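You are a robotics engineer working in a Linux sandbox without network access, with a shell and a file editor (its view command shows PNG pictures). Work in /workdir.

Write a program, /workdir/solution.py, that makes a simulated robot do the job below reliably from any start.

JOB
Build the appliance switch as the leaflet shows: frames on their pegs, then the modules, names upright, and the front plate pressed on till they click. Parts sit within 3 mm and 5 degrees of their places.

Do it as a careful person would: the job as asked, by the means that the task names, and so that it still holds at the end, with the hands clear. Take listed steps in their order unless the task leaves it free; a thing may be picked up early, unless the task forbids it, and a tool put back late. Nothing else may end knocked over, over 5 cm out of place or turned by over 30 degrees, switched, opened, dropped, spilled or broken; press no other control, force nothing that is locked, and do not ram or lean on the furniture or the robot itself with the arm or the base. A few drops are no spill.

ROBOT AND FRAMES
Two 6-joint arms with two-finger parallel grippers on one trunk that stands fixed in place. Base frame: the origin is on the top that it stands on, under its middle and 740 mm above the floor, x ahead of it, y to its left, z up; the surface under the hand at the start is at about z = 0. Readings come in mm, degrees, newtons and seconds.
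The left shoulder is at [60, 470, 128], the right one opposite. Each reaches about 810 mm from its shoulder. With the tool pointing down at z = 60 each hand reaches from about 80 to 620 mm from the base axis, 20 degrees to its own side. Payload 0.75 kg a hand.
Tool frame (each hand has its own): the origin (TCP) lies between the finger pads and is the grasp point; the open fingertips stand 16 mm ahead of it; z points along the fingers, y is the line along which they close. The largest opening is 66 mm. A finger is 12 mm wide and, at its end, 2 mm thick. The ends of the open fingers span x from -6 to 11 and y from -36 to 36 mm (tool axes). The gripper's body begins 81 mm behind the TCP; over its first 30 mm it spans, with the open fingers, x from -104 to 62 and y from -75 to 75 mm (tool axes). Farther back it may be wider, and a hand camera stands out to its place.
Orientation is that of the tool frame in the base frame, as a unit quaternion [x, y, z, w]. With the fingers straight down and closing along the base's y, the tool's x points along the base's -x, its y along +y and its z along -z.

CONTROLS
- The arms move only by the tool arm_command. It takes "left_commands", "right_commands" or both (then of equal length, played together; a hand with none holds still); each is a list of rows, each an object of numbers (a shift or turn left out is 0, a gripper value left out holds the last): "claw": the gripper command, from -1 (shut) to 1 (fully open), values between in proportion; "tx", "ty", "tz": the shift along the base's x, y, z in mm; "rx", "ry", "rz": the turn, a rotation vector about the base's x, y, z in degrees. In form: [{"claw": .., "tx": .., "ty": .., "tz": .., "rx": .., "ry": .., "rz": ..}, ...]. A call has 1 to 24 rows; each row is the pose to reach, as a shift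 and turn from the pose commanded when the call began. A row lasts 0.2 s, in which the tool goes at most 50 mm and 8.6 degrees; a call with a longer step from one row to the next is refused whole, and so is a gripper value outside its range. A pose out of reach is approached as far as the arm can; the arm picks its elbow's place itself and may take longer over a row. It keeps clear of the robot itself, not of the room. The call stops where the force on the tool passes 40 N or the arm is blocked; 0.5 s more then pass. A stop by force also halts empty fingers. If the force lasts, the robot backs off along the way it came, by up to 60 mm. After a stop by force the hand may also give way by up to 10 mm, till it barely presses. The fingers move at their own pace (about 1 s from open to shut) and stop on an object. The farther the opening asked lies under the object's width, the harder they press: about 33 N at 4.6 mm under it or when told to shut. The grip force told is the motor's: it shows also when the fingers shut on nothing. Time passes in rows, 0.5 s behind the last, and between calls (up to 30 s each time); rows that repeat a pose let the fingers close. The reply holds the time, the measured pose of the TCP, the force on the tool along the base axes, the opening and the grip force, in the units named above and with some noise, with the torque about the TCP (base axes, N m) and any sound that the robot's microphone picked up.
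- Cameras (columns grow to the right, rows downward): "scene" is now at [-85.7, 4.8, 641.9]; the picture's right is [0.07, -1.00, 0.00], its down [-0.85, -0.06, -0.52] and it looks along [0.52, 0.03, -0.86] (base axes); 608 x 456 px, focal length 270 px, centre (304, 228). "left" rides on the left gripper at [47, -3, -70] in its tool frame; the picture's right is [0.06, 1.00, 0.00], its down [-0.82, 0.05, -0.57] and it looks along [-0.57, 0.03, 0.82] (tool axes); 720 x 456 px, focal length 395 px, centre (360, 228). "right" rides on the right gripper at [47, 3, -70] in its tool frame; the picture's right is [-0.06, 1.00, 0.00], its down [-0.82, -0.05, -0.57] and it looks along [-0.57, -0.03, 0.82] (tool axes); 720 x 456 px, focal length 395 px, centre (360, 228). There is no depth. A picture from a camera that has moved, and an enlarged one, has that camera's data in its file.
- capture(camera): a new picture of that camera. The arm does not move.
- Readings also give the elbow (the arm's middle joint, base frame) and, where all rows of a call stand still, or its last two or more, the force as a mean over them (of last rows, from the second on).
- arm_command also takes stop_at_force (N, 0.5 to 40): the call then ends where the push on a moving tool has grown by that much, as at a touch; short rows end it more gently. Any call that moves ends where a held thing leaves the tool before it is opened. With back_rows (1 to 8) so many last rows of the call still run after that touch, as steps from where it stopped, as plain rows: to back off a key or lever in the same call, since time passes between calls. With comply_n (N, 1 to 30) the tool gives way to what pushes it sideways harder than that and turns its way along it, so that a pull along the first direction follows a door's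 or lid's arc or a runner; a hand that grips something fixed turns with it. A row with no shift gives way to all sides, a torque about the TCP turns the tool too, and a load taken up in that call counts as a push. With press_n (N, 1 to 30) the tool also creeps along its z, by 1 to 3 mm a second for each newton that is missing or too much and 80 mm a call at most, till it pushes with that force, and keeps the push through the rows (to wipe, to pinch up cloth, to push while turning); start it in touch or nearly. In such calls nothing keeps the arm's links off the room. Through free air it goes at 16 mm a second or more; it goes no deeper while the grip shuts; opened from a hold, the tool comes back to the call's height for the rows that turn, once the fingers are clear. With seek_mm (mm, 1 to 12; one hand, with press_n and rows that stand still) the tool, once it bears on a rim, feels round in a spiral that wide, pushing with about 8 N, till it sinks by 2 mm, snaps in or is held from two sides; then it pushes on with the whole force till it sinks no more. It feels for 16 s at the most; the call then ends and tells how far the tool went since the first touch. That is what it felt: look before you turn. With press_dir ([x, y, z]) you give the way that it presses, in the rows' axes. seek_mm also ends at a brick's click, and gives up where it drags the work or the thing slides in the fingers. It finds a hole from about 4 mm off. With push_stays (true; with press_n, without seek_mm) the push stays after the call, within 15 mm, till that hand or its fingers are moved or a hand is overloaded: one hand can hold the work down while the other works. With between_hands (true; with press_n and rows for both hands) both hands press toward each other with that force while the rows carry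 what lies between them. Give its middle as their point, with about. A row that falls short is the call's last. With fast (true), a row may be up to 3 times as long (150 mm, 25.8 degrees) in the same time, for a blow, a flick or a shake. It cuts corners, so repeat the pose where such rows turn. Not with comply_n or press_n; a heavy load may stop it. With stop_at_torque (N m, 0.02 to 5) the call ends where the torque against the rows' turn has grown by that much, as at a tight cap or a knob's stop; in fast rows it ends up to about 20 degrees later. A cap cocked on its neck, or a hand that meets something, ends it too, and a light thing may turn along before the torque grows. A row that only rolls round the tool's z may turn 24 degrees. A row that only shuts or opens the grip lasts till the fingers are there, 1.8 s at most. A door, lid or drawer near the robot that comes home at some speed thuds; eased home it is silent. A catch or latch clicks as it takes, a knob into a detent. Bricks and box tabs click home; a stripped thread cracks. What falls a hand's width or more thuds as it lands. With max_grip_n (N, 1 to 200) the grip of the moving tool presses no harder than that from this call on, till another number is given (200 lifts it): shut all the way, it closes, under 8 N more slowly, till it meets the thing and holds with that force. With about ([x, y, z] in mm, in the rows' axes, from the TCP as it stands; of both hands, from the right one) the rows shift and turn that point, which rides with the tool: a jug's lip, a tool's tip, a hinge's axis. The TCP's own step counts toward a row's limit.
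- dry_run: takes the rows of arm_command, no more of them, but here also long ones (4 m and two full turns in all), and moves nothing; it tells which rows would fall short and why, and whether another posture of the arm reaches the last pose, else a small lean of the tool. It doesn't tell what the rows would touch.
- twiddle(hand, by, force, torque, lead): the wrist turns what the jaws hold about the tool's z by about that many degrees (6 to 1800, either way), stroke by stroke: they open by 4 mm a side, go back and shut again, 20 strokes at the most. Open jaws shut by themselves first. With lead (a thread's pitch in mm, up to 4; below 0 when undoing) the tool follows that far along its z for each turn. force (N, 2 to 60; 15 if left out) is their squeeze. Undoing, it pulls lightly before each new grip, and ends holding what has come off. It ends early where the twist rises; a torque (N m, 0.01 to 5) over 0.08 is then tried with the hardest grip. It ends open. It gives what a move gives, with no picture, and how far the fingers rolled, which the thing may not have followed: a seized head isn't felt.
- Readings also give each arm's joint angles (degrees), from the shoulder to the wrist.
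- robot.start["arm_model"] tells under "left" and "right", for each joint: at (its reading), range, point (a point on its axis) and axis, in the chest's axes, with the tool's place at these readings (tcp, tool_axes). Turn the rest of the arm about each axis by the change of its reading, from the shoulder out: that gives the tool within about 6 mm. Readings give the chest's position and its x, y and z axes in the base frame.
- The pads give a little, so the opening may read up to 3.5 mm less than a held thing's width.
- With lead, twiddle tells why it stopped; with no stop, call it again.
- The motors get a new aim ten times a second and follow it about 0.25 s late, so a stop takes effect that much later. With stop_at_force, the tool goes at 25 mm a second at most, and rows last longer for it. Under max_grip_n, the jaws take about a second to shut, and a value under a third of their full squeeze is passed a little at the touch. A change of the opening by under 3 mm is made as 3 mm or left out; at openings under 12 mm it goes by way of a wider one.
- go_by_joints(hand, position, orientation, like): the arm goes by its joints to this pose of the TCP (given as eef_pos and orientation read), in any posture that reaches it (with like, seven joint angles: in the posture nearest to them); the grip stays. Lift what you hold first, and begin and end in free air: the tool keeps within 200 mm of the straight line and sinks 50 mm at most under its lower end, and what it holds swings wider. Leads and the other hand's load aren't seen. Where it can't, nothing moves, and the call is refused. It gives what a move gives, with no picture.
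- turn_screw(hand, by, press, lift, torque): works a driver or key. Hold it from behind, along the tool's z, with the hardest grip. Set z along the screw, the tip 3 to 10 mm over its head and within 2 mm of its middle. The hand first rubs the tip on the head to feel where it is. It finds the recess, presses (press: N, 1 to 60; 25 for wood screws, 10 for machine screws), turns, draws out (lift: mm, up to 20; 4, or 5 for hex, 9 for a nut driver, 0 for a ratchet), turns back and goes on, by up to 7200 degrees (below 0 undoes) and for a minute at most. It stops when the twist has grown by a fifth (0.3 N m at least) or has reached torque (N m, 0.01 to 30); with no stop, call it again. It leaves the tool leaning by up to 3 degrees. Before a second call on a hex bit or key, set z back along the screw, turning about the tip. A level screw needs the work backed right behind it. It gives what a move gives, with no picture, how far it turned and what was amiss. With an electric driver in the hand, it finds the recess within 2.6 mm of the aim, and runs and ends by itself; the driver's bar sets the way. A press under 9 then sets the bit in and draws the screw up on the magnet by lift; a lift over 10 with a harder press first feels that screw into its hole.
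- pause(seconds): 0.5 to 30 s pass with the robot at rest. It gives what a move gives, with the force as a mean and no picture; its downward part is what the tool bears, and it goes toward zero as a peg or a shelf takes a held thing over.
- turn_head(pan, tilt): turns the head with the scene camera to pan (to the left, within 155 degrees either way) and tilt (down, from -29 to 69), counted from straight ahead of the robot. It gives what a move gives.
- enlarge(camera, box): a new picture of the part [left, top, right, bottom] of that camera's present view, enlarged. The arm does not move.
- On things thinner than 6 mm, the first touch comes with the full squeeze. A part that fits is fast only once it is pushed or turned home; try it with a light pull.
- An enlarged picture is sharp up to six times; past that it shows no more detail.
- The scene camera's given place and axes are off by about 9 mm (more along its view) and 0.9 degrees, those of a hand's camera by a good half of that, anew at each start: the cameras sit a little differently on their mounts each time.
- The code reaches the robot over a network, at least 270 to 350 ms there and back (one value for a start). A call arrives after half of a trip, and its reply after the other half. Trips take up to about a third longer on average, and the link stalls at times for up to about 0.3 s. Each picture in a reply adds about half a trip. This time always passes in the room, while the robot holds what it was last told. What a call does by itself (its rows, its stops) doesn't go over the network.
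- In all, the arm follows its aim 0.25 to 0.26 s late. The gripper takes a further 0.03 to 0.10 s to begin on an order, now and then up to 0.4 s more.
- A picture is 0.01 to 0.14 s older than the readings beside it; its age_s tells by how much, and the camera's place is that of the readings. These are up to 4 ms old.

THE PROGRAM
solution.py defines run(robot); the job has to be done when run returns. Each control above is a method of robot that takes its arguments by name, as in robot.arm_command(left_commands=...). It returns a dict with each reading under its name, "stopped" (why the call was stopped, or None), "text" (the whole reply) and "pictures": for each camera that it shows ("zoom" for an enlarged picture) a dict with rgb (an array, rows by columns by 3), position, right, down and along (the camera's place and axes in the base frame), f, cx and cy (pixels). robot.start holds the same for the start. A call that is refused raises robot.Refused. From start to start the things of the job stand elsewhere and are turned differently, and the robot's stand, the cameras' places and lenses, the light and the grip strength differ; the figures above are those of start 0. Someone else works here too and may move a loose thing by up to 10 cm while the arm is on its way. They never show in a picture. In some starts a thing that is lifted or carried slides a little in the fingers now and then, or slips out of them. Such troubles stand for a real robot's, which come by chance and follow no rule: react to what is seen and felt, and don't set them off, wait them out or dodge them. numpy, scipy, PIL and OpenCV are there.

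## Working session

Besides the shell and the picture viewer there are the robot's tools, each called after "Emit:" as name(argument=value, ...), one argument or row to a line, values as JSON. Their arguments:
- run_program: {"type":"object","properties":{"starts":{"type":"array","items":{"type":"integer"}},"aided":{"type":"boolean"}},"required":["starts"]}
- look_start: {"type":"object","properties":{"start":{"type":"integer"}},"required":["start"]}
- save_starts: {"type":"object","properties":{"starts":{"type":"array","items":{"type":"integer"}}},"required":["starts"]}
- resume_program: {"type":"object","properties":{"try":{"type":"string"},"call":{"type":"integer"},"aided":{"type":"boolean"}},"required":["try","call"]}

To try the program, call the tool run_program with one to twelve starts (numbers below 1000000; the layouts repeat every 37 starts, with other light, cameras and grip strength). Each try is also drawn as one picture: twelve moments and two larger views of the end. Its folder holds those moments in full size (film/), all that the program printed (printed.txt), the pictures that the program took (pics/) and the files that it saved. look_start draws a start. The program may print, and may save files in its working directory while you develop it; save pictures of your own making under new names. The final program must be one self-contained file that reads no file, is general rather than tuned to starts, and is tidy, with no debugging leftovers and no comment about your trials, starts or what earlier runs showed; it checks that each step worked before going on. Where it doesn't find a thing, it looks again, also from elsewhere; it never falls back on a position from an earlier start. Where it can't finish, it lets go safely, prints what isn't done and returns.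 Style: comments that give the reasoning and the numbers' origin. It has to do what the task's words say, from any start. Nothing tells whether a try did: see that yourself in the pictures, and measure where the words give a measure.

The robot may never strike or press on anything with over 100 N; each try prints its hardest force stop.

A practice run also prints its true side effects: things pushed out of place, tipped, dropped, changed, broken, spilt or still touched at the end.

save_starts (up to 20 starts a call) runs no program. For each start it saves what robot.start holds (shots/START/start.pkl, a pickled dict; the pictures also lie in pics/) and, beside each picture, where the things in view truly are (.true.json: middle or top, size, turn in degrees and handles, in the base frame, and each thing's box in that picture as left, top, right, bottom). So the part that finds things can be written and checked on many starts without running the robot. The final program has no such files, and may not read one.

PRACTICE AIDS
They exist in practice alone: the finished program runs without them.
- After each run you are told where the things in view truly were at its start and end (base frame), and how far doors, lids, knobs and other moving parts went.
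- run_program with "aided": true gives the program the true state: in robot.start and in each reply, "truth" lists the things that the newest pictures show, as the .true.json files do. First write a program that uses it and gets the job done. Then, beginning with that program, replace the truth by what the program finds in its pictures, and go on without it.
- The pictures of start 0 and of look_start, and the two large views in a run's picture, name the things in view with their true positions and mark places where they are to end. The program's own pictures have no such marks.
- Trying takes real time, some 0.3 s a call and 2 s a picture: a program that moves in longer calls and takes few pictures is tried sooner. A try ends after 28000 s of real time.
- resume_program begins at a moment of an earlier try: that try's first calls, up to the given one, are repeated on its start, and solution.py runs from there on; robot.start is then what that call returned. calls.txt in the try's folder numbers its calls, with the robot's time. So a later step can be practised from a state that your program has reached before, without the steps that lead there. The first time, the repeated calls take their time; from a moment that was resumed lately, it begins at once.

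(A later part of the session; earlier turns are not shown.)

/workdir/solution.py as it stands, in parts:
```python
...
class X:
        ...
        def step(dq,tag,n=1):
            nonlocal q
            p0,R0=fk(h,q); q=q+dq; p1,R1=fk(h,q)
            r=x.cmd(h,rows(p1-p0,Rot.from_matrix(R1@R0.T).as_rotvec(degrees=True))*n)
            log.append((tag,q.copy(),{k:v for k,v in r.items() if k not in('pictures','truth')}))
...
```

View /workdir/w/a.png

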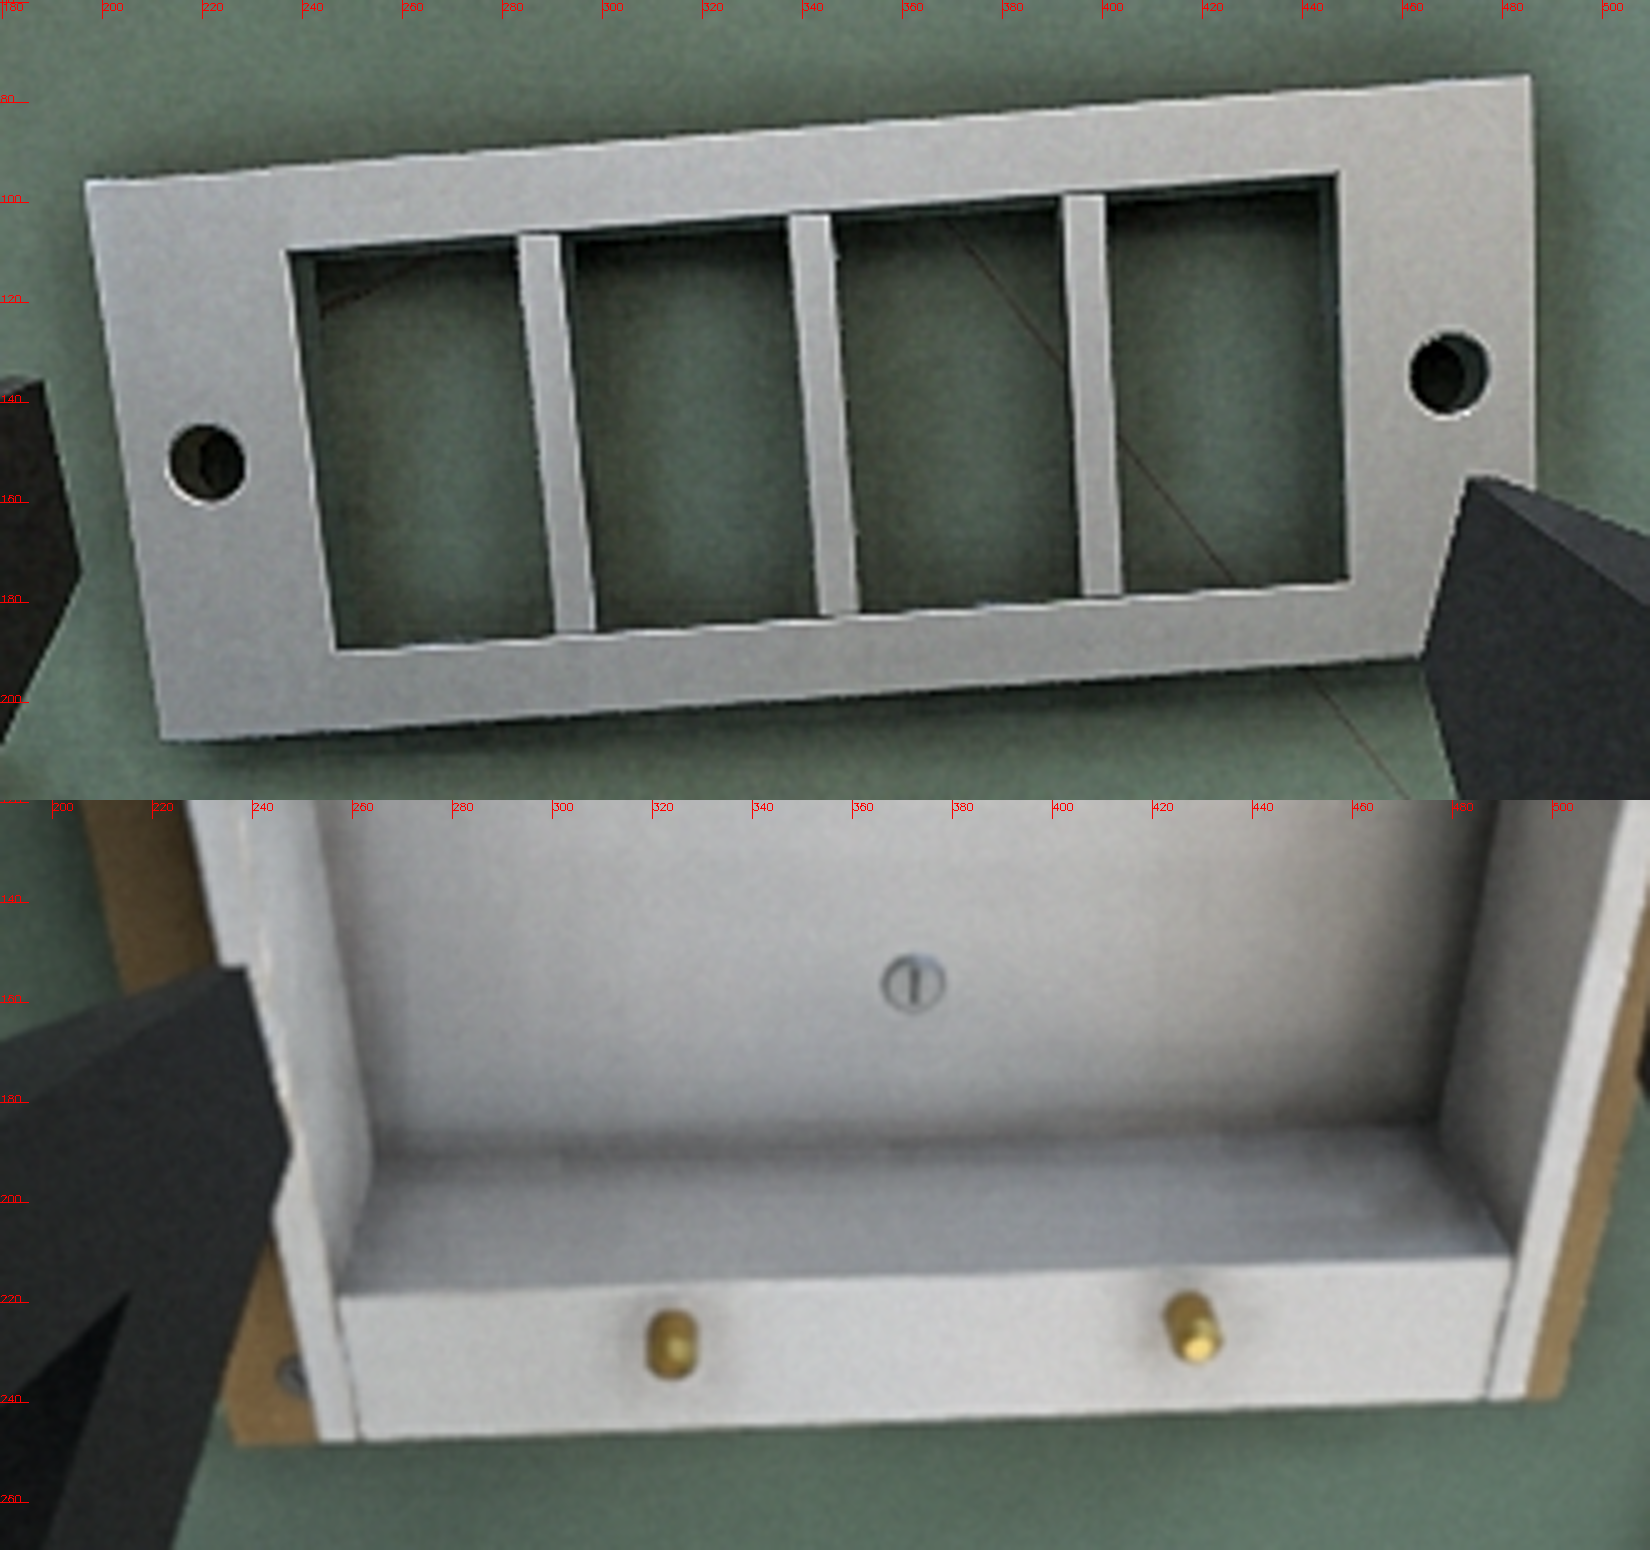

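```bash
cd /workdir; mkdir -p src; cat > src/a_geom.py <<'EOF'
import cv2
import numpy as np
from scipy.spatial.transform import Rotation

# ---------------------------------------------------------------------------------------------
# Poses. A pose is a 4 x 4 matrix; lengths are in mm and angles in degrees.
# ---------------------------------------------------------------------------------------------

X, Y, Z = np.eye(3)


def unit(v):
    return v / (np.linalg.norm(v, axis=-1, keepdims=True) + 1e-12)


def rot(vector):
    return cv2.Rodrigues(np.radians(np.asarray(vector, float)))[0]


def rotvec(R):
    return Rotation.from_matrix(R).as_rotvec(degrees=True)


def pose(p=(0, 0, 0), R=None):
    T = np.eye(4)
    T[:3, 3] = p
    if R is not None:
        T[:3, :3] = R
    return T


def inv(T):
    return pose(-T[:3, :3].T @ T[:3, 3], T[:3, :3].T)


def apply(T, points):
    return np.asarray(points, float) @ T[:3, :3].T + T[:3, 3]


def nudge(T, step):
    """T shifted by step[:3] and turned about its origin by step[3:], both in the outer axes."""
    return pose(T[:3, 3] + step[:3], rot(step[3:]) @ T[:3, :3])


def gap(A, B):
    """The step that nudges B onto A."""
    return np.r_[A[:3, 3] - B[:3, 3], rotvec(A[:3, :3] @ B[:3, :3].T)]


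def shifted(T, shift):
    return pose(T[:3, 3] + shift, T[:3, :3])


def heading(v):
    return np.degrees(np.arctan2(v[1], v[0]))


def wrap(angle, period=360.0):
    return (angle + period / 2) % period - period / 2


def angle(a, b):
    return np.degrees(np.arccos(np.clip(unit(a) @ unit(b), -1, 1)))


def norm(v):
    return float(np.linalg.norm(v))
EOF
cat > w/vis0.py <<'EOF'
exec(open('/workdir/src/a_geom.py').read())
class Solid:
    def __init__(s, rings, mat, round_=False):
        rings=np.array(rings,float); k,n=rings.shape[:2]; s.v=rings.reshape(-1,3); s.mat=mat; s.round=round_
        faces=[list(range(n))[::-1],[ (k-1)*n+i for i in range(n)]]
        for r in range(k-1):
            for i in range(n): faces.append([r*n+i,r*n+(i+1)%n,(r+1)*n+(i+1)%n,(r+1)*n+i])
        N=np.array([unit(np.cross(s.v[f[2]]-s.v[f[0]],s.v[f[-1]]-s.v[f[1]])) for f in faces])
        s.n=N; s.d=np.array([n_@s.v[f[0]] for n_,f in zip(N,faces)]); s.faces=faces
        E={}
        for j,f in enumerate(faces):
            for a,b in zip(f,f[1:]+f[:1]): E.setdefault((min(a,b),max(a,b)),[]).append(j)
        s.e=np.array(list(E)); s.ef=np.array(list(E.values()))
def block(x,y,hx,hy,z0,z1,mat,top=0,bottom=0):
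    lv=([(z0,bottom),(z0+bottom,0)] if bottom else [(z0,0)])+([(z1-top,0),(z1,top)] if top else [(z1,0)])
    return Solid([[(x+a*(hx-c),y+b*(hy-c),z) for a,b in((-1,-1),(1,-1),(1,1),(-1,1))] for z,c in lv],mat)
def stud(x,y,r,z0,z1,mat,top=0):
    lv=[(z0,0)]+([(z1-top,0),(z1,top)] if top else [(z1,0)]); t=np.arange(12)*np.pi/6
    return Solid([[(x+(r-c)*np.cos(a),y+(r-c)*np.sin(a),z) for a in t] for z,c in lv],mat,True)
def cast(solids,o,D):
    best=np.full(len(D),np.inf); who=np.full(len(D),-1); nrm=np.zeros((len(D),3))
    for i,s in enumerate(solids):
        den=D@s.n.T; num=s.d-s.n@o; t=num/np.where(abs(den)<1e-9,1e-9,den)
        tin=np.where(den<0,t,-np.inf); j=tin.argmax(1); a=tin.max(1); b=np.where(den>=0,t,np.inf).min(1)
        hit=(a<b)&(a>0)&(a<best); best[hit]=a[hit]; who[hit]=i; nrm[hit]=s.n[j[hit]]
    return best,who,nrm
class Pic:
    def __init__(s,p):
        s.rgb=p['rgb']; s.f=p['f']; s.c=np.array([p['cx'],p['cy']])-0.5
        R=np.array([p['right'],p['down'],p['along']]).T; u,_,vt=np.linalg.svd(R); s.T=pose(p['position'],u@vt)
        s.img=cv2.GaussianBlur(s.rgb.astype('f4'),(0,0),0.7)
    def proj(s,P): return P[:,:2]/P[:,2:]*s.f+s.c
    def ray(s,uv): return np.c_[(uv-s.c)/s.f,np.ones(len(uv))]
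    def at(s,uv): return cv2.remap(s.img,uv[...,0].astype('f4'),uv[...,1].astype('f4'),cv2.INTER_LINEAR,borderMode=cv2.BORDER_REPLICATE)
def samples(solids,T,pic,step=5):
    o=inv(T)[:3,3]; out=[]
    for i,s in enumerate(solids):
        front=s.n@o>s.d; fe=front[s.ef]
        for k in np.flatnonzero(fe.any(1)&((fe.sum(1)==1)|(not s.round))):
            uv=pic.proj(apply(T,s.v[s.e[k]])); n=int(min(max(norm(uv[1]-uv[0])/step,1),200))
            out+=[(i,*s.e[k],(j+.5)/n) for j in range(n)]
    S=np.array(out); P,Tn=points(solids,S); Pc=apply(T,P); uv=pic.proj(Pc); t=unit(pic.proj(apply(T,P+0.1*Tn))-uv); n=np.c_[-t[:,1],t[:,0]]
    R=T[:3,:3]; d0,_,_=cast(solids,o,pic.ray(uv)@R); ok=d0>Pc[:,2]-0.3
    (da,wa,na),(db,wb,nb)=[cast(solids,o,pic.ray(uv+n*k)@R) for k in(-.7,.7)]
    m=np.array([s.mat for s in solids]+['bg']); 
    with np.errstate(invalid='ignore'): ok&=(m[wa]!=m[wb])|((na*nb).sum(1)<0.8)|(abs(da-db)>5)
    h,w=pic.rgb.shape[:2]; ok&=(uv[:,0]>4)&(uv[:,0]<w-5)&(uv[:,1]>4)&(uv[:,1]<h-5)
    return S[ok],uv[ok],n[ok],m[wa][ok],m[wb][ok]
def points(solids,S):
    V=np.vstack([s.v for s in solids]); off=np.cumsum([0]+[len(s.v) for s in solids])[S[:,0].astype(int)]
    A=V[off+S[:,1].astype(int)];B=V[off+S[:,2].astype(int)]; return A+(B-A)*S[:,3:],unit(B-A)
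def search(pic,uv,n,L):
    k=np.arange(-L-1,L+1.01,0.5); t=np.c_[n[:,1],-n[:,0]]
    I=sum(pic.at(uv[:,None]+n[:,None]*k[:,None]+t[:,None]*a) for a in(-1,0,1))/3
    g=np.linalg.norm(I[:,2:]-I[:,:-2],axis=2); k=k[1:-1]
    pk=np.zeros_like(g); pk[:,1:-1]=np.where((g[:,1:-1]>=g[:,2:])&(g[:,1:-1]>=g[:,:-2]),g[:,1:-1],0)
    j=np.clip((np.sqrt(pk)*np.exp(-.5*(k/L*1.3)**2)).argmax(1),1,len(k)-2); i=np.arange(len(j))
    a,b,c=g[i,j-1],g[i,j],g[i,j+1]; return k[j]+0.25*np.clip((a-c)/np.minimum(a-2*b+c,-1e-6),-1,1),pk[i,j],I.mean(2).min(1)
def draw(pic,solids,T,k=2,box=None):
    im=cv2.resize(pic.rgb[...,::-1],None,fx=k,fy=k,interpolation=cv2.INTER_CUBIC)
    for u in samples(solids,T,pic,3)[1]: cv2.circle(im,tuple(np.round(((u+.5)*k-.5)*8).astype(int)),6,(255,0,255),-1,cv2.LINE_AA,3)
    return im if box is None else im[box[1]*k:box[3]*k,box[0]*k:box[2]*k]
def pnp(pic,P,uv):
    K=np.array([[pic.f,0,pic.c[0]],[0,pic.f,pic.c[1]],[0,0,1]]); ok,r,t=cv2.solvePnP(np.array(P,float),np.array(uv,float),K,None,flags=cv2.SOLVEPNP_SQPNP); return pose(t.ravel(),cv2.Rodrigues(r)[0])
def fit_shape(make,par,free,pics,Ts,Ls=(8,5,3,2,2,2),masks=None):
    from scipy.optimize import least_squares
    par=dict(par); Ts=list(Ts)
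    for it,L in enumerate(Ls):
        obs=[]
        for i,(pic,T) in enumerate(zip(pics,Ts)):
            S,uv,n,a,b=samples(make(i,**par),T,pic); z=max(pic.f/395/1.5,1); d,g,dark=search(pic,uv,n,L*z); ok=g>5
            if masks and masks[i] is not None: ok&=masks[i][uv[:,1].astype(int),uv[:,0].astype(int)]==0
            obs.append((S[ok],(uv+n*d[:,None])[ok],n[ok],np.minimum(g[ok]/25,1)/z))
        fr=free if it>0 else []
        def res(x):
            p=dict(par,**dict(zip(fr,x))); r=[]; cache={}
            for i,(pic,T,(S,q,n,w)) in enumerate(zip(pics,Ts,obs)):
                P,_=points(make(i,**p),S); r.append(w*((pic.proj(apply(nudge(T,x[len(fr)+6*i:len(fr)+6*i+6]),P))-q)*n).sum(1))
            return np.r_[np.concatenate(r),0.3*(x[:len(fr)]-[par[k] for k in fr])]
        x=np.r_[[par[k] for k in fr],np.zeros(6*len(Ts))]
        for _ in range(3):
            r=res(x); J=np.array([(res(x+e*1e-3)-r)/1e-3 for e in np.eye(len(x))]).T
            for _ in range(1):
                dx=np.zeros(len(x))
                for _ in range(6):
                    w=1/(1+((r+J@dx)/(L/5))**2); dx=-np.linalg.solve(J.T@(J*w[:,None])+1e-3*np.eye(len(x)),J.T@(w*r))
            x=x+dx
        par.update(zip(fr,x)); Ts=[nudge(T,x[len(fr)+6*i:len(fr)+6*i+6]) for i,T in enumerate(Ts)]
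        print(L,'med',np.median(abs(r)).round(3),{k:round(float(par[k]),2) for k in free})
    return par,Ts
EOF
cat > w/shape1.py <<'EOF'
exec(open('/workdir/w/vis0.py').read())
import pickle,functools
np.set_printoptions(precision=2,suppress=True,linewidth=200)
D=pickle.load(open('runs/005_start1/log.pkl','rb'))['log']
k=720/660
def fmask(pic):
    m=(cv2.GaussianBlur(pic.rgb,(0,0),2).max(2)<72).astype('u1'); m=cv2.morphologyEx(m,cv2.MORPH_OPEN,np.ones((15,15)))
    n,l=cv2.connectedComponents(m); m=np.isin(l,[v for v in set(l[-1]) if v]).astype('u1'); return cv2.dilate(m,np.ones((17,17)))
@functools.lru_cache(None)
def frame_(wx,wy,pitch,hx,hr,t):
    s=[block(0,sy*(26+wy)/2,66,(26-wy)/2,0,t,'m') for sy in(-1,1)]
    e=1.5*pitch+wx
    s+=[block(sx*(66+e)/2,0,(66-e)/2,wy,0,t,'m') for sx in(-1,1)]+[block(i*pitch,0,pitch/2-wx,wy,0,t,'m') for i in(-1,0,1)]
    return s+[stud(sx*hx,0,hr,t,t+.01,'k') for sx in(-1,1)]
pics=[Pic(D[i]['pic']) for i in(3,4,5)]
C=[(-66,-26,8),(66,-26,8),(66,26,8),(-66,26,8)]
uv=[[(181,88),(445,69),(449,174),(195,190)],[(186,94),(461,81),(433,161),(219,163)]]
Ts=[pnp(pics[i],C,np.array(uv[i])[[1,0,3,2]]*k) for i in range(2)]
Ts.append(pnp(pics[2],[(66,-26,8),(66,26,8),(57,0,8),(-57,0,8),(-48,-18,8),(-48,18,8)],np.array([(344,207),(269,190),(309,190),(372,5),(403,41),(319,14)])*k)); 
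par,Ts=fit_shape(lambda i,**p:frame_(**p),dict(wx=10.5,wy=18,pitch=25,hx=57,hr=3.7,t=8),['wx','wy','pitch','hx','hr'],pics[:2],Ts[:2],masks=[fmask(p) for p in pics])
ims=[draw(p,frame_(**par),T,2,(130,0,560,270)) for p,T in zip(pics,Ts)]
for p,T in zip(pics,Ts): W=p.T@T; print(W[:3,3],W[:3,2],heading(W[:3,0]))
@functools.lru_cache(None)
def plate_(wx,wy,row,t,h):
    s=[block(0,sy*(73+row+wy)/2,73,(73-row-wy)/2,h-t,h,'m') for sy in(-1,1)]+[block(0,0,73,row-wy,h-t,h,'m')]
    s+=[block(sx*(73+wx)/2,0,(73-wx)/2,73,h-t,h,'m') for sx in(-1,1)]
    return s+[block(sx*72,0,1,73,0,h-t,'m') for sx in(-1,1)]+[block(0,sx*72,73,1,0,h-t,'m') for sx in(-1,1)]
pics=[Pic(D[i]['pic']) for i in(0,1,2)]
Ts=[pnp(pics[0],[(73,-73,15),(-73,-73,15),(-73,73,15),(73,73,15)],np.array([(216,19),(441,7),(437,227),(235,234)])*k),
 pnp(pics[1],[(73,-73,15),(73,73,15),(50,-48,15),(50,-12,15),(50,48,15),(-50,48,15)][:0]+[(50,-48,15),(50,-12,15),(-50,-12,15),(-50,-48,15),(73,-73,15)],np.array([(197,104),(243,72),(344,194),(304,213),(134,96)])*k),
 pnp(pics[2],[(50,-48,15),(-50,-48,15),(50,48,15),(-50,48,15),(73,73,15)],np.array([(220,49),(429,47),(262,173),(406,173),(240,192)])*k)]
Ts[1]=pnp(pics[1],[(-50,48,15),(-50,12,15),(50,12,15),(50,48,15),(-73,73,15)],np.array([(197,104),(243,72),(344,194),(304,213),(134,96)])*k)
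for p,T in zip(pics,Ts): W=p.T@T; print(W[:3,3],W[:3,2],heading(W[:3,0]))
par,Ts=fit_shape(lambda i,**p:plate_(**p),dict(wx=50,wy=18,row=30,t=3,h=15),['wx','wy','row','t'],pics,Ts,masks=[fmask(p) for p in pics])
for p,T in zip(pics,Ts): W=p.T@T; print(W[:3,3],W[:3,2],heading(W[:3,0]))
ims+=[draw(p,plate_(**par),T,2,(130,0,560,270)) for p,T in zip(pics[1:],Ts[1:])]
cv2.imwrite('w/a.png',np.vstack([np.hstack(ims[:2]),np.hstack(ims[2:])]))
EOF
python3 w/shape1.py
```

```text
8 med 0.492 {'wx': 10.5, 'wy': 18.0, 'pitch': 25.0, 'hx': 57.0, 'hr': 3.7}
5 med 0.241 {'wx': 10.69, 'wy': 18.6, 'pitch': 25.08, 'hx': 58.06, 'hr': 3.59}
3 med 0.174 {'wx': 10.64, 'wy': 18.56, 'pitch': 25.04, 'hx': 58.07, 'hr': 3.64}
2 med 0.147 {'wx': 10.62, 'wy': 18.53, 'pitch': 25.03, 'hx': 58.06, 'hr': 3.64}
2 med 0.141 {'wx': 10.62, 'wy': 18.53, 'pitch': 25.03, 'hx': 58.06, 'hr': 3.64}
2 med 0.143 {'wx': 10.62, 'wy': 18.53, 'pitch': 25.03, 'hx': 58.06, 'hr': 3.64}
[426.57 266.12   1.52] [-0.01 -0.04  1.  ] -82.66741826710651
[428.87 264.22  -0.3 ] [ 0.01 -0.03  1.  ] -82.544521533397
[324.08 491.98   3.48] [ 0.02 -0.04  1.  ] -84.05216430290244
[336.64 489.94  30.66] [-0.04  0.04 -1.  ] 97.08991883860533
[324.36 487.74  -3.13] [ 0.05 -0.02  1.  ] -83.50808498756943
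8 med 0.41 {'wx': 50.0, 'wy': 18.0, 'row': 30.0, 't': 3.0}
5 med 0.18 {'wx': 50.34, 'wy': 17.62, 'row': 29.91, 't': 0.77}
3 med 0.094 {'wx': 50.32, 'wy': 17.61, 'row': 29.93, 't': 0.0}
2 med 0.077 {'wx': 50.34, 'wy': 17.61, 'row': 29.94, 't': -0.01}
2 med 0.082 {'wx': 50.35, 'wy': 17.6, 'row': 29.95, 't': 0.01}
2 med 0.07 {'wx': 50.34, 'wy': 17.61, 'row': 29.94, 't': -0.01}
[324.19 491.63   3.92] [ 0.03 -0.03  1.  ] -83.9409542475541
[335.44 490.28  31.94] [-0.02  0.02 -1.  ] 96.2650503183403
[324.6  487.37  -3.37] [ 0.03 -0.03  1.  ] -83.75315949768571
```

View /workdir/w/a.png

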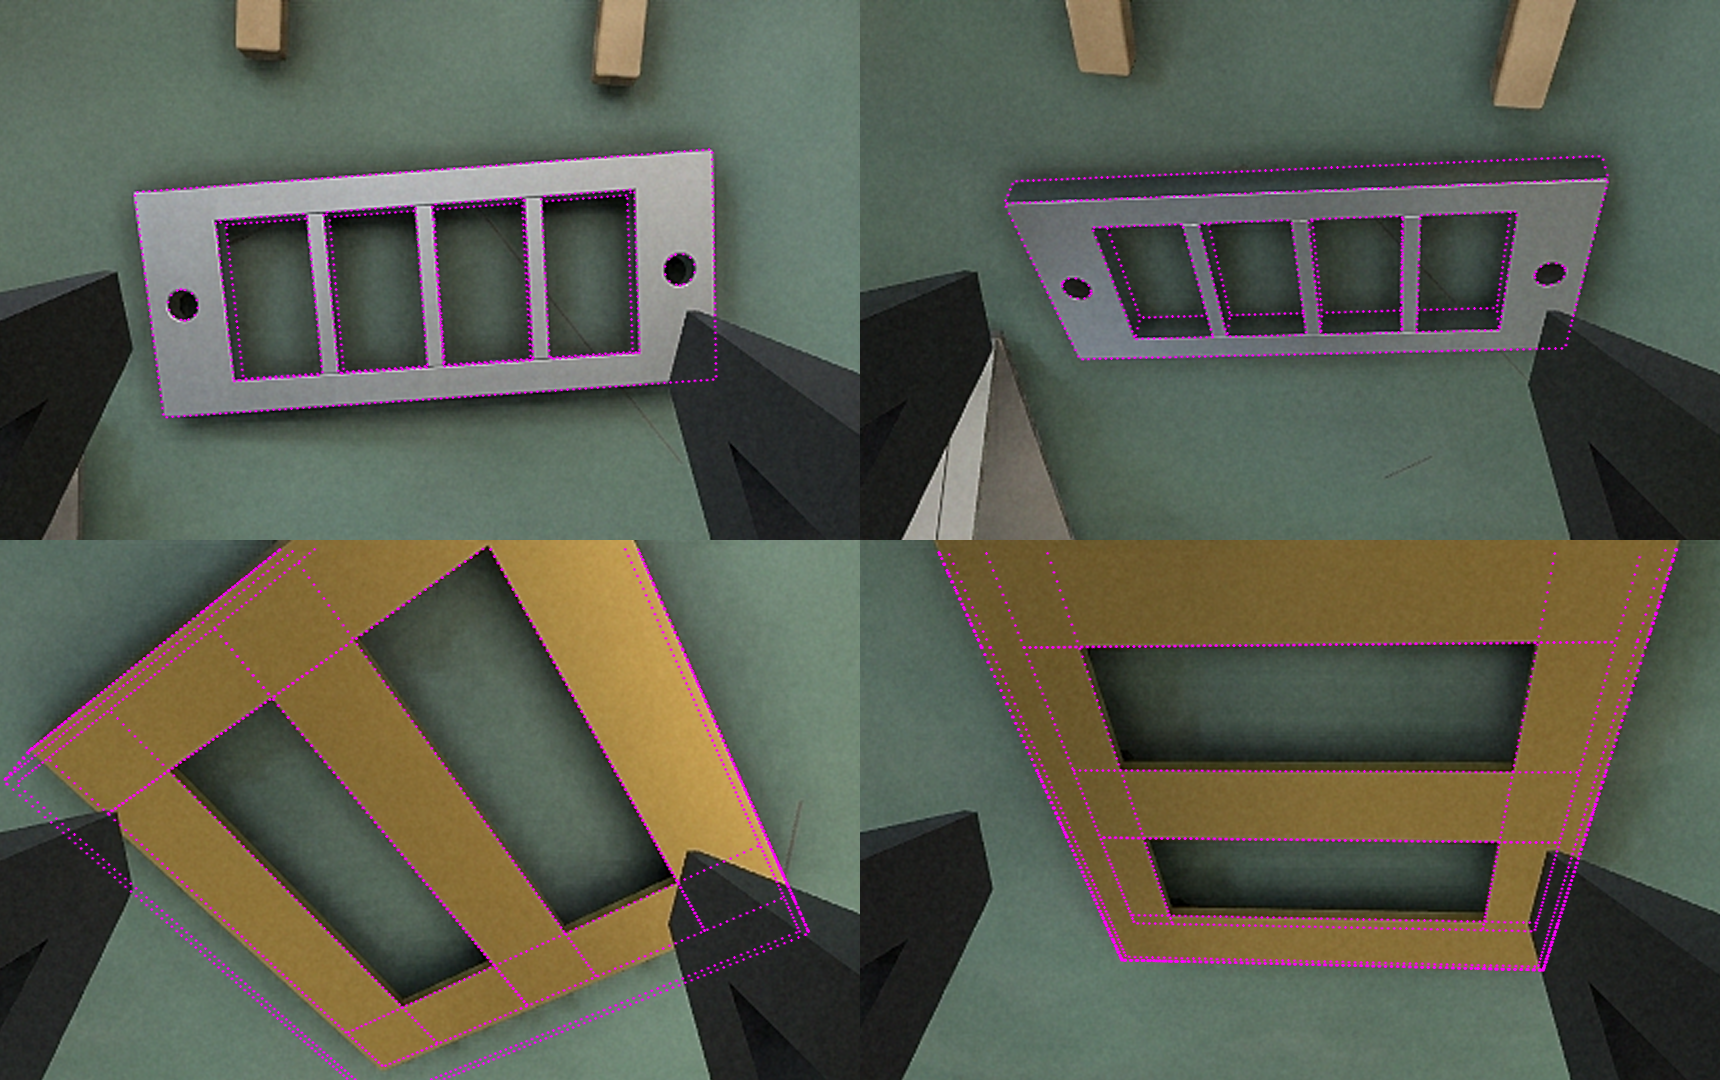

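```bash
cd /workdir; cat >> w/vis0.py <<'EOF'
def fmask(pic):
    m=(cv2.GaussianBlur(pic.rgb,(0,0),2).max(2)<72).astype('u1'); m=cv2.morphologyEx(m,cv2.MORPH_OPEN,np.ones((15,15)))
    n,l=cv2.connectedComponents(m); m=np.isin(l,[v for v in set(l[-1]) if v]).astype('u1'); return cv2.dilate(m,np.ones((17,17)))
import pickle,functools
np.set_printoptions(precision=2,suppress=True,linewidth=200)
EOF
cat > w/shape2.py <<'EOF'
exec(open('/workdir/w/vis0.py').read())
D=pickle.load(open('runs/005_start1/log.pkl','rb'))['log']
k=720/660
@functools.lru_cache(None)
def box_(bx,by,ix,iy,h,bd,bdy,bt,px,py,pr,ph,fl,ct,sc,sx,rim):
    s=[block(0,0,bd,bdy,-h,-h+bt,'w'),block(0,0,ix,iy,-h+bt,-fl,'b')]
    s+=[block(a*(bx+ix)/2,0,(bx-ix)/2,iy,-h+bt,0,'b') for a in(-1,1)]+[block(0,a*(by+iy)/2,bx,(by-iy)/2,-h+bt,rim,'b') for a in(-1,1)]
    s+=[stud(a*px,b*py,pr,0,ph,'p',ct) for a in(-1,1) for b in(-1,1)]
    s+=[stud(a*sc,b*sc,3.5,-h+bt,-h+bt+.8,'s') for a in(-1,1) for b in(-1,1)]+[stud(a*sx,0,3.5,-fl,-fl+.8,'s') for a in(-1,1)]
    return s
P=[(58,-30,5),(-58,-30,5),(58,30,5),(-58,30,5)]
pics=[Pic(D[i]['pic']) for i in(9,10,11,7,12)]
Ts=[pnp(pics[0],P,np.array([(255,46),(458,51),(263,146),(439,149)])*k),
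    pnp(pics[1],[(-58,30,5),(-58,-30,5),(58,30,5),(58,-30,5),(-70,70,0),(-70,-70,0)],np.array([(297,209),(392,207),(283,-3),(409,0),(230,226),(455,220)])*k),
    pnp(pics[2],[(-58,30,5),(-58,-30,5),(58,30,5),(58,-30,5)],np.array([(319,175),(399,173),(308,17),(429,14)])*k)]
W=pics[0].T@Ts[0]; Ts.append(inv(pics[3].T)@W)
pics=pics[:4]
for p,T in zip(pics,Ts): W=p.T@T; print(W[:3,3],W[:3,2],heading(W[:3,0]))
par=dict(bx=70,by=70,ix=50,iy=65,h=45,bd=92,bdy=92,bt=10,px=58,py=30,pr=3,ph=7,fl=32,ct=1,sc=82,sx=30,rim=0)
S=Pic(dict(rgb=np.zeros((5,5,3),'u1'),f=1,cx=0,cy=0,position=[0,0,0],right=X,down=Y,along=Z))
par,Ts=fit_shape(lambda i,**p:box_(**p),par,['bx','by','ix','iy','bd','bdy','bt','pr','ph','fl','sc','sx'],pics,Ts,masks=[fmask(p) for p in pics],Ls=(12,8,5,3,2))
for p,T in zip(pics,Ts): W=p.T@T; print(W[:3,3],W[:3,2],heading(W[:3,0]))
ims=[draw(p,box_(**par),T,2,(150,0,600,270)) for p,T in zip(pics,Ts)]
cv2.imwrite('w/a.png',np.vstack([np.hstack(ims[:2]),np.hstack(ims[2:])]))
EOF
time python3 w/shape2.py
cat > w/shape3.py <<'EOF'
exec(open('/workdir/w/vis0.py').read())
D=pickle.load(open('runs/005_start1/log.pkl','rb'))['log']
k=720/660
@functools.lru_cache(None)
def mod_(kind,bx,by,bh,bc,fx,fy,ft,hy,hh,hc,rx,ry,r0,rh,rc,lx,ly,l0,lh,ux,uy,uh,dr):
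    s=[block(0,0,bx,by,-bh,0,'k',bottom=bc),block(0,0,fx,fy,0,ft,'w'),block(0,0,fx,hy,ft,hh,'w',top=hc)]
    if kind: return s+[block(0,r0,rx,ry,hh,rh,'r',top=rc),block(0,l0,lx,ly,hh,lh,'o')]
    return s+[block(0,0,ux,uy,hh,uh,'r'),stud(0,0,dr,uh,uh+.3,'s')]
ids=[13,14,15,16,17,18,19,20,21,22,23]
pics=[Pic(D[i]['pic']) for i in ids]
F=lambda a,b,z:(12*a,22.5*b,z)
H=lambda a,b:(12*a,17*b,12)
def pp(i,P,uv): return pnp(pics[ids.index(i)],P,np.array(uv)*k)
Ts=[pp(13,[F(-1,1,3),F(1,1,3),F(1,-1,3),F(-1,-1,3),H(1,1),H(1,-1)],[(231,232),(226,111),(446,105),(446,226),(249,104),(423,100)]),
pp(14,[F(1,-1,3),F(-1,-1,3),F(1,1,3),F(-1,1,3),H(1,1),H(-1,-1)],[(283,112),(398,105),(295,325),(406,320),(291,302),(401,127)]),
pp(15,[F(1,-1,0),F(-1,-1,0),H(1,1),H(-1,1),(10,-17,-21),(-10,-17,-21)],[(282,109),(407,100),(300,299),(411,291),(293,74),(388,67)]),
pp(16,[F(1,1,0),F(1,-1,0),F(-1,1,3),F(-1,-1,3),(10,17,-21),(10,-17,-21)],[(208,133),(440,116),(227,236),(438,221),(237,81),(408,69)]),
pp(17,[F(1,1,0),F(1,-1,0),(10,17,-20),(10,-17,-20),H(1,1),H(1,-1)],[(243,218),(468,173),(246,112),(425,76),(281,270),(450,237)]),
pp(18,[F(1,1,0),F(1,-1,0),(10,17,-20),(10,-17,-20),H(1,1),H(1,-1)],[(356,323),(305,90),(257,319),(214,141),(410,282),(373,105)]),
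pp(19,[F(1,1,0),F(1,-1,0),F(-1,-1,0),(10,17,-20),(10,-17,-20),H(1,1)],[(357,309),(312,143),(319,74),(267,299),(220,173),(404,286)]),
pp(20,[F(1,-1,3),F(-1,-1,3),F(1,1,3),F(-1,1,3),H(1,1),H(-1,-1)],[(226,96),(339,76),(265,307),(373,288),(258,283),(346,97)]),
pp(21,[F(1,1,0),F(1,-1,0),F(-1,1,3),F(-1,-1,3),(10,17,-21),(10,-17,-21)],[(205,134),(428,105),(232,235),(435,210),(234,84),(399,62)]),
pp(22,[F(1,1,0),F(1,-1,0),F(-1,-1,0),(10,17,-20),(10,-17,-20),H(1,1)],[(279,284),(396,120),(413,77),(212,210),(303,77),(340,297)]),
pp(23,[F(1,1,0),F(1,-1,0),(10,17,-20),(10,-17,-20),H(1,1),H(1,-1)],[(442,269),(255,149),(366,318),(225,232),(455,214),(308,113)])]
kind=[0 if i in(20,21) else 1 for i in ids]
par=dict(bx=10,by=17.5,bh=22,bc=1.5,fx=12,fy=22.5,ft=3,hy=17,hh=13,hc=1.3,rx=8,ry=9,r0=-3.5,rh=17,rc=.7,lx=5,ly=2,l0=11,lh=14,ux=6,uy=12,uh=14.5,dr=2.2)
par,Ts=fit_shape(lambda i,**p:mod_(kind[i],**p),par,[k for k in par if k not in('fy',)],pics,Ts,Ls=(5,4,3,2,1.5,1.5))
for p,T in zip(pics,Ts): W=p.T@T; print(W[:3,3],W[:3,2],W[:3,0],heading(W[:3,0]))
ims=[draw(p,mod_(kd,**par),T,2,(200,50,520,360))[::1,::1] for p,T,kd in zip(pics,Ts,kind)]; ims.append(ims[0]*0)
cv2.imwrite('w/b.png',cv2.resize(np.vstack([np.hstack(ims[i:i+4]) for i in(0,4,8)]),None,fx=.75,fy=.75,interpolation=cv2.INTER_AREA))
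EOF
time python3 w/shape3.py
```

```text
[292.02  33.51  39.63] [-0.    0.03  1.  ] -92.67580962936192
[290.28  31.39  27.44] [-0.02 -0.23  0.97] -93.08031091849313
[288.79  29.27  35.91] [0.01 0.05 1.  ] -92.08916418552731
[292.02  33.51  39.63] [-0.    0.03  1.  ] -92.67580962936191
12 med 1.616 {'bx': 70.0, 'by': 70.0, 'ix': 50.0, 'iy': 65.0, 'bd': 92.0, 'bdy': 92.0, 'bt': 10.0, 'pr': 3.0, 'ph': 7.0, 'fl': 32.0, 'sc': 82.0, 'sx': 30.0}
8 med 0.932 {'bx': 72.8, 'by': 71.17, 'ix': 51.1, 'iy': 66.41, 'bd': 100.14, 'bdy': 99.33, 'bt': -6.98, 'pr': 2.61, 'ph': 6.42, 'fl': 30.95, 'sc': 86.75, 'sx': 29.85}
5 med 0.602 {'bx': 73.18, 'by': 70.92, 'ix': 50.83, 'iy': 66.21, 'bd': 98.02, 'bdy': 96.94, 'bt': -1.09, 'pr': 2.88, 'ph': 5.76, 'fl': 29.69, 'sc': 85.04, 'sx': 29.91}
3 med 0.417 {'bx': 74.13, 'by': 71.02, 'ix': 51.27, 'iy': 66.28, 'bd': 98.71, 'bdy': 96.97, 'bt': -0.14, 'pr': 2.95, 'ph': 6.07, 'fl': 29.67, 'sc': 85.17, 'sx': 30.35}
2 med 0.302 {'bx': 74.64, 'by': 71.04, 'ix': 51.27, 'iy': 66.04, 'bd': 98.54, 'bdy': 97.07, 'bt': -0.04, 'pr': 3.02, 'ph': 6.59, 'fl': 29.16, 'sc': 85.06, 'sx': 30.54}
[292.91  36.42  39.85] [-0.    0.15  0.99] -92.99184101982183
[290.89  29.71  36.25] [-0.05 -0.06  1.  ] -92.60230074238378
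[291.27  29.17  36.08] [0.01 0.04 1.  ] -92.0217682719661
[293.44  37.48  40.27] [-0.    0.15  0.99] -92.92905032331106
5 med 0.379 {'bx': 10.0, 'by': 17.5, 'bh': 22.0, 'bc': 1.5, 'fx': 12.0, 'ft': 3.0, 'hy': 17.0, 'hh': 13.0, 'hc': 1.3, 'rx': 8.0, 'ry': 9.0, 'r0': -3.5, 'rh': 17.0, 'rc': 0.7, 'lx': 5.0, 'ly': 2.0, 'l0': 11.0, 'lh': 14.0, 'ux': 6.0, 'uy': 12.0, 'uh': 14.5, 'dr': 2.2}
4 med 0.132 {'bx': 10.11, 'by': 17.89, 'bh': 21.77, 'bc': 1.58, 'fx': 12.13, 'ft': 3.13, 'hy': 16.98, 'hh': 13.15, 'hc': 1.47, 'rx': 7.95, 'ry': 9.4, 'r0': -4.0, 'rh': 16.8, 'rc': 0.1, 'lx': 4.96, 'ly': 1.97, 'l0': 10.94, 'lh': 13.78, 'ux': 6.04, 'uy': 12.47, 'uh': 14.0, 'dr': 2.26}
3 med 0.088 {'bx': 10.12, 'by': 17.9, 'bh': 21.78, 'bc': 1.7, 'fx': 12.13, 'ft': 3.13, 'hy': 17.0, 'hh': 13.14, 'hc': 1.53, 'rx': 7.92, 'ry': 9.42, 'r0': -4.01, 'rh': 16.82, 'rc': 0.01, 'lx': 4.96, 'ly': 1.98, 'l0': 10.94, 'lh': 13.69, 'ux': 6.02, 'uy': 12.47, 'uh': 14.06, 'dr': 2.27}
2 med 0.076 {'bx': 10.09, 'by': 17.94, 'bh': 21.81, 'bc': 1.87, 'fx': 12.13, 'ft': 3.14, 'hy': 17.0, 'hh': 13.14, 'hc': 1.53, 'rx': 7.92, 'ry': 9.43, 'r0': -3.98, 'rh': 16.93, 'rc': 0.0, 'lx': 4.96, 'ly': 1.97, 'l0': 10.95, 'lh': 13.7, 'ux': 6.0, 'uy': 12.47, 'uh': 14.15, 'dr': 2.27}
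1.5 med 0.062 {'bx': 10.1, 'by': 17.95, 'bh': 21.81, 'bc': 1.95, 'fx': 12.13, 'ft': 3.15, 'hy': 17.0, 'hh': 13.15, 'hc': 1.53, 'rx': 7.92, 'ry': 9.42, 'r0': -3.97, 'rh': 17.0, 'rc': 0.0, 'lx': 4.95, 'ly': 1.97, 'l0': 10.95, 'lh': 13.75, 'ux': 5.98, 'uy': 12.47, 'uh': 14.23, 'dr': 2.27}
1.5 med 0.061 {'bx': 10.11, 'by': 17.95, 'bh': 21.81, 'bc': 1.96, 'fx': 12.13, 'ft': 3.15, 'hy': 17.0, 'hh': 13.15, 'hc': 1.53, 'rx': 7.92, 'ry': 9.42, 'r0': -3.97, 'rh': 17.03, 'rc': 0.0, 'lx': 4.95, 'ly': 1.97, 'l0': 10.95, 'lh': 13.77, 'ux': 5.98, 'uy': 12.47, 'uh': 14.22, 'dr': 2.27}
[ 399.44 -250.47   25.03] [-0.02  0.05  1.  ] [-0.   -1.    0.04] -90.10818884053207
[ 398.22 -244.44   22.99] [0.01 0.05 1.  ] [ 0.01 -1.    0.05] -89.58720597590526
[ 400.35 -244.09   20.01] [0.   0.02 1.  ] [ 0.   -1.    0.02] -89.95695383355879
[ 393.61 -248.58   17.55] [0.03 0.03 1.  ] [ 0.01 -1.    0.03] -89.3726356873446
[ 324.49 -130.65   25.22] [-0.19  0.85 -0.5 ] [0.03 0.51 0.86] 86.19462402129938
[ 322.79 -119.35   11.7 ] [-0.17  0.98  0.04] [ 0.02 -0.04  1.  ] -64.67330059478235
[ 325.47 -118.62   10.4 ] [-0.16  0.98  0.08] [ 0.01 -0.07  1.  ] -83.88182170407892
[ 212.41 -253.09   22.29] [0.01 0.05 1.  ] [ 0.1  -0.99  0.05] -84.31437665809536
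[ 209.28 -258.48   16.9 ] [0.02 0.04 1.  ] [ 0.1  -0.99  0.03] -84.532278049862
[ 325.66 -326.66   10.44] [-0.79  0.61  0.09] [ 0.09 -0.03  1.  ] -16.90988570937502
[ 328.11 -320.47   10.87] [-0.79  0.61  0.09] [ 0.09 -0.03  1.  ] -16.621724476436043
real	0m3.818s
user	0m5.166s
sys	0m0.172s

real	0m6.657s
user	0m8.638s
sys	0m0.264s
```

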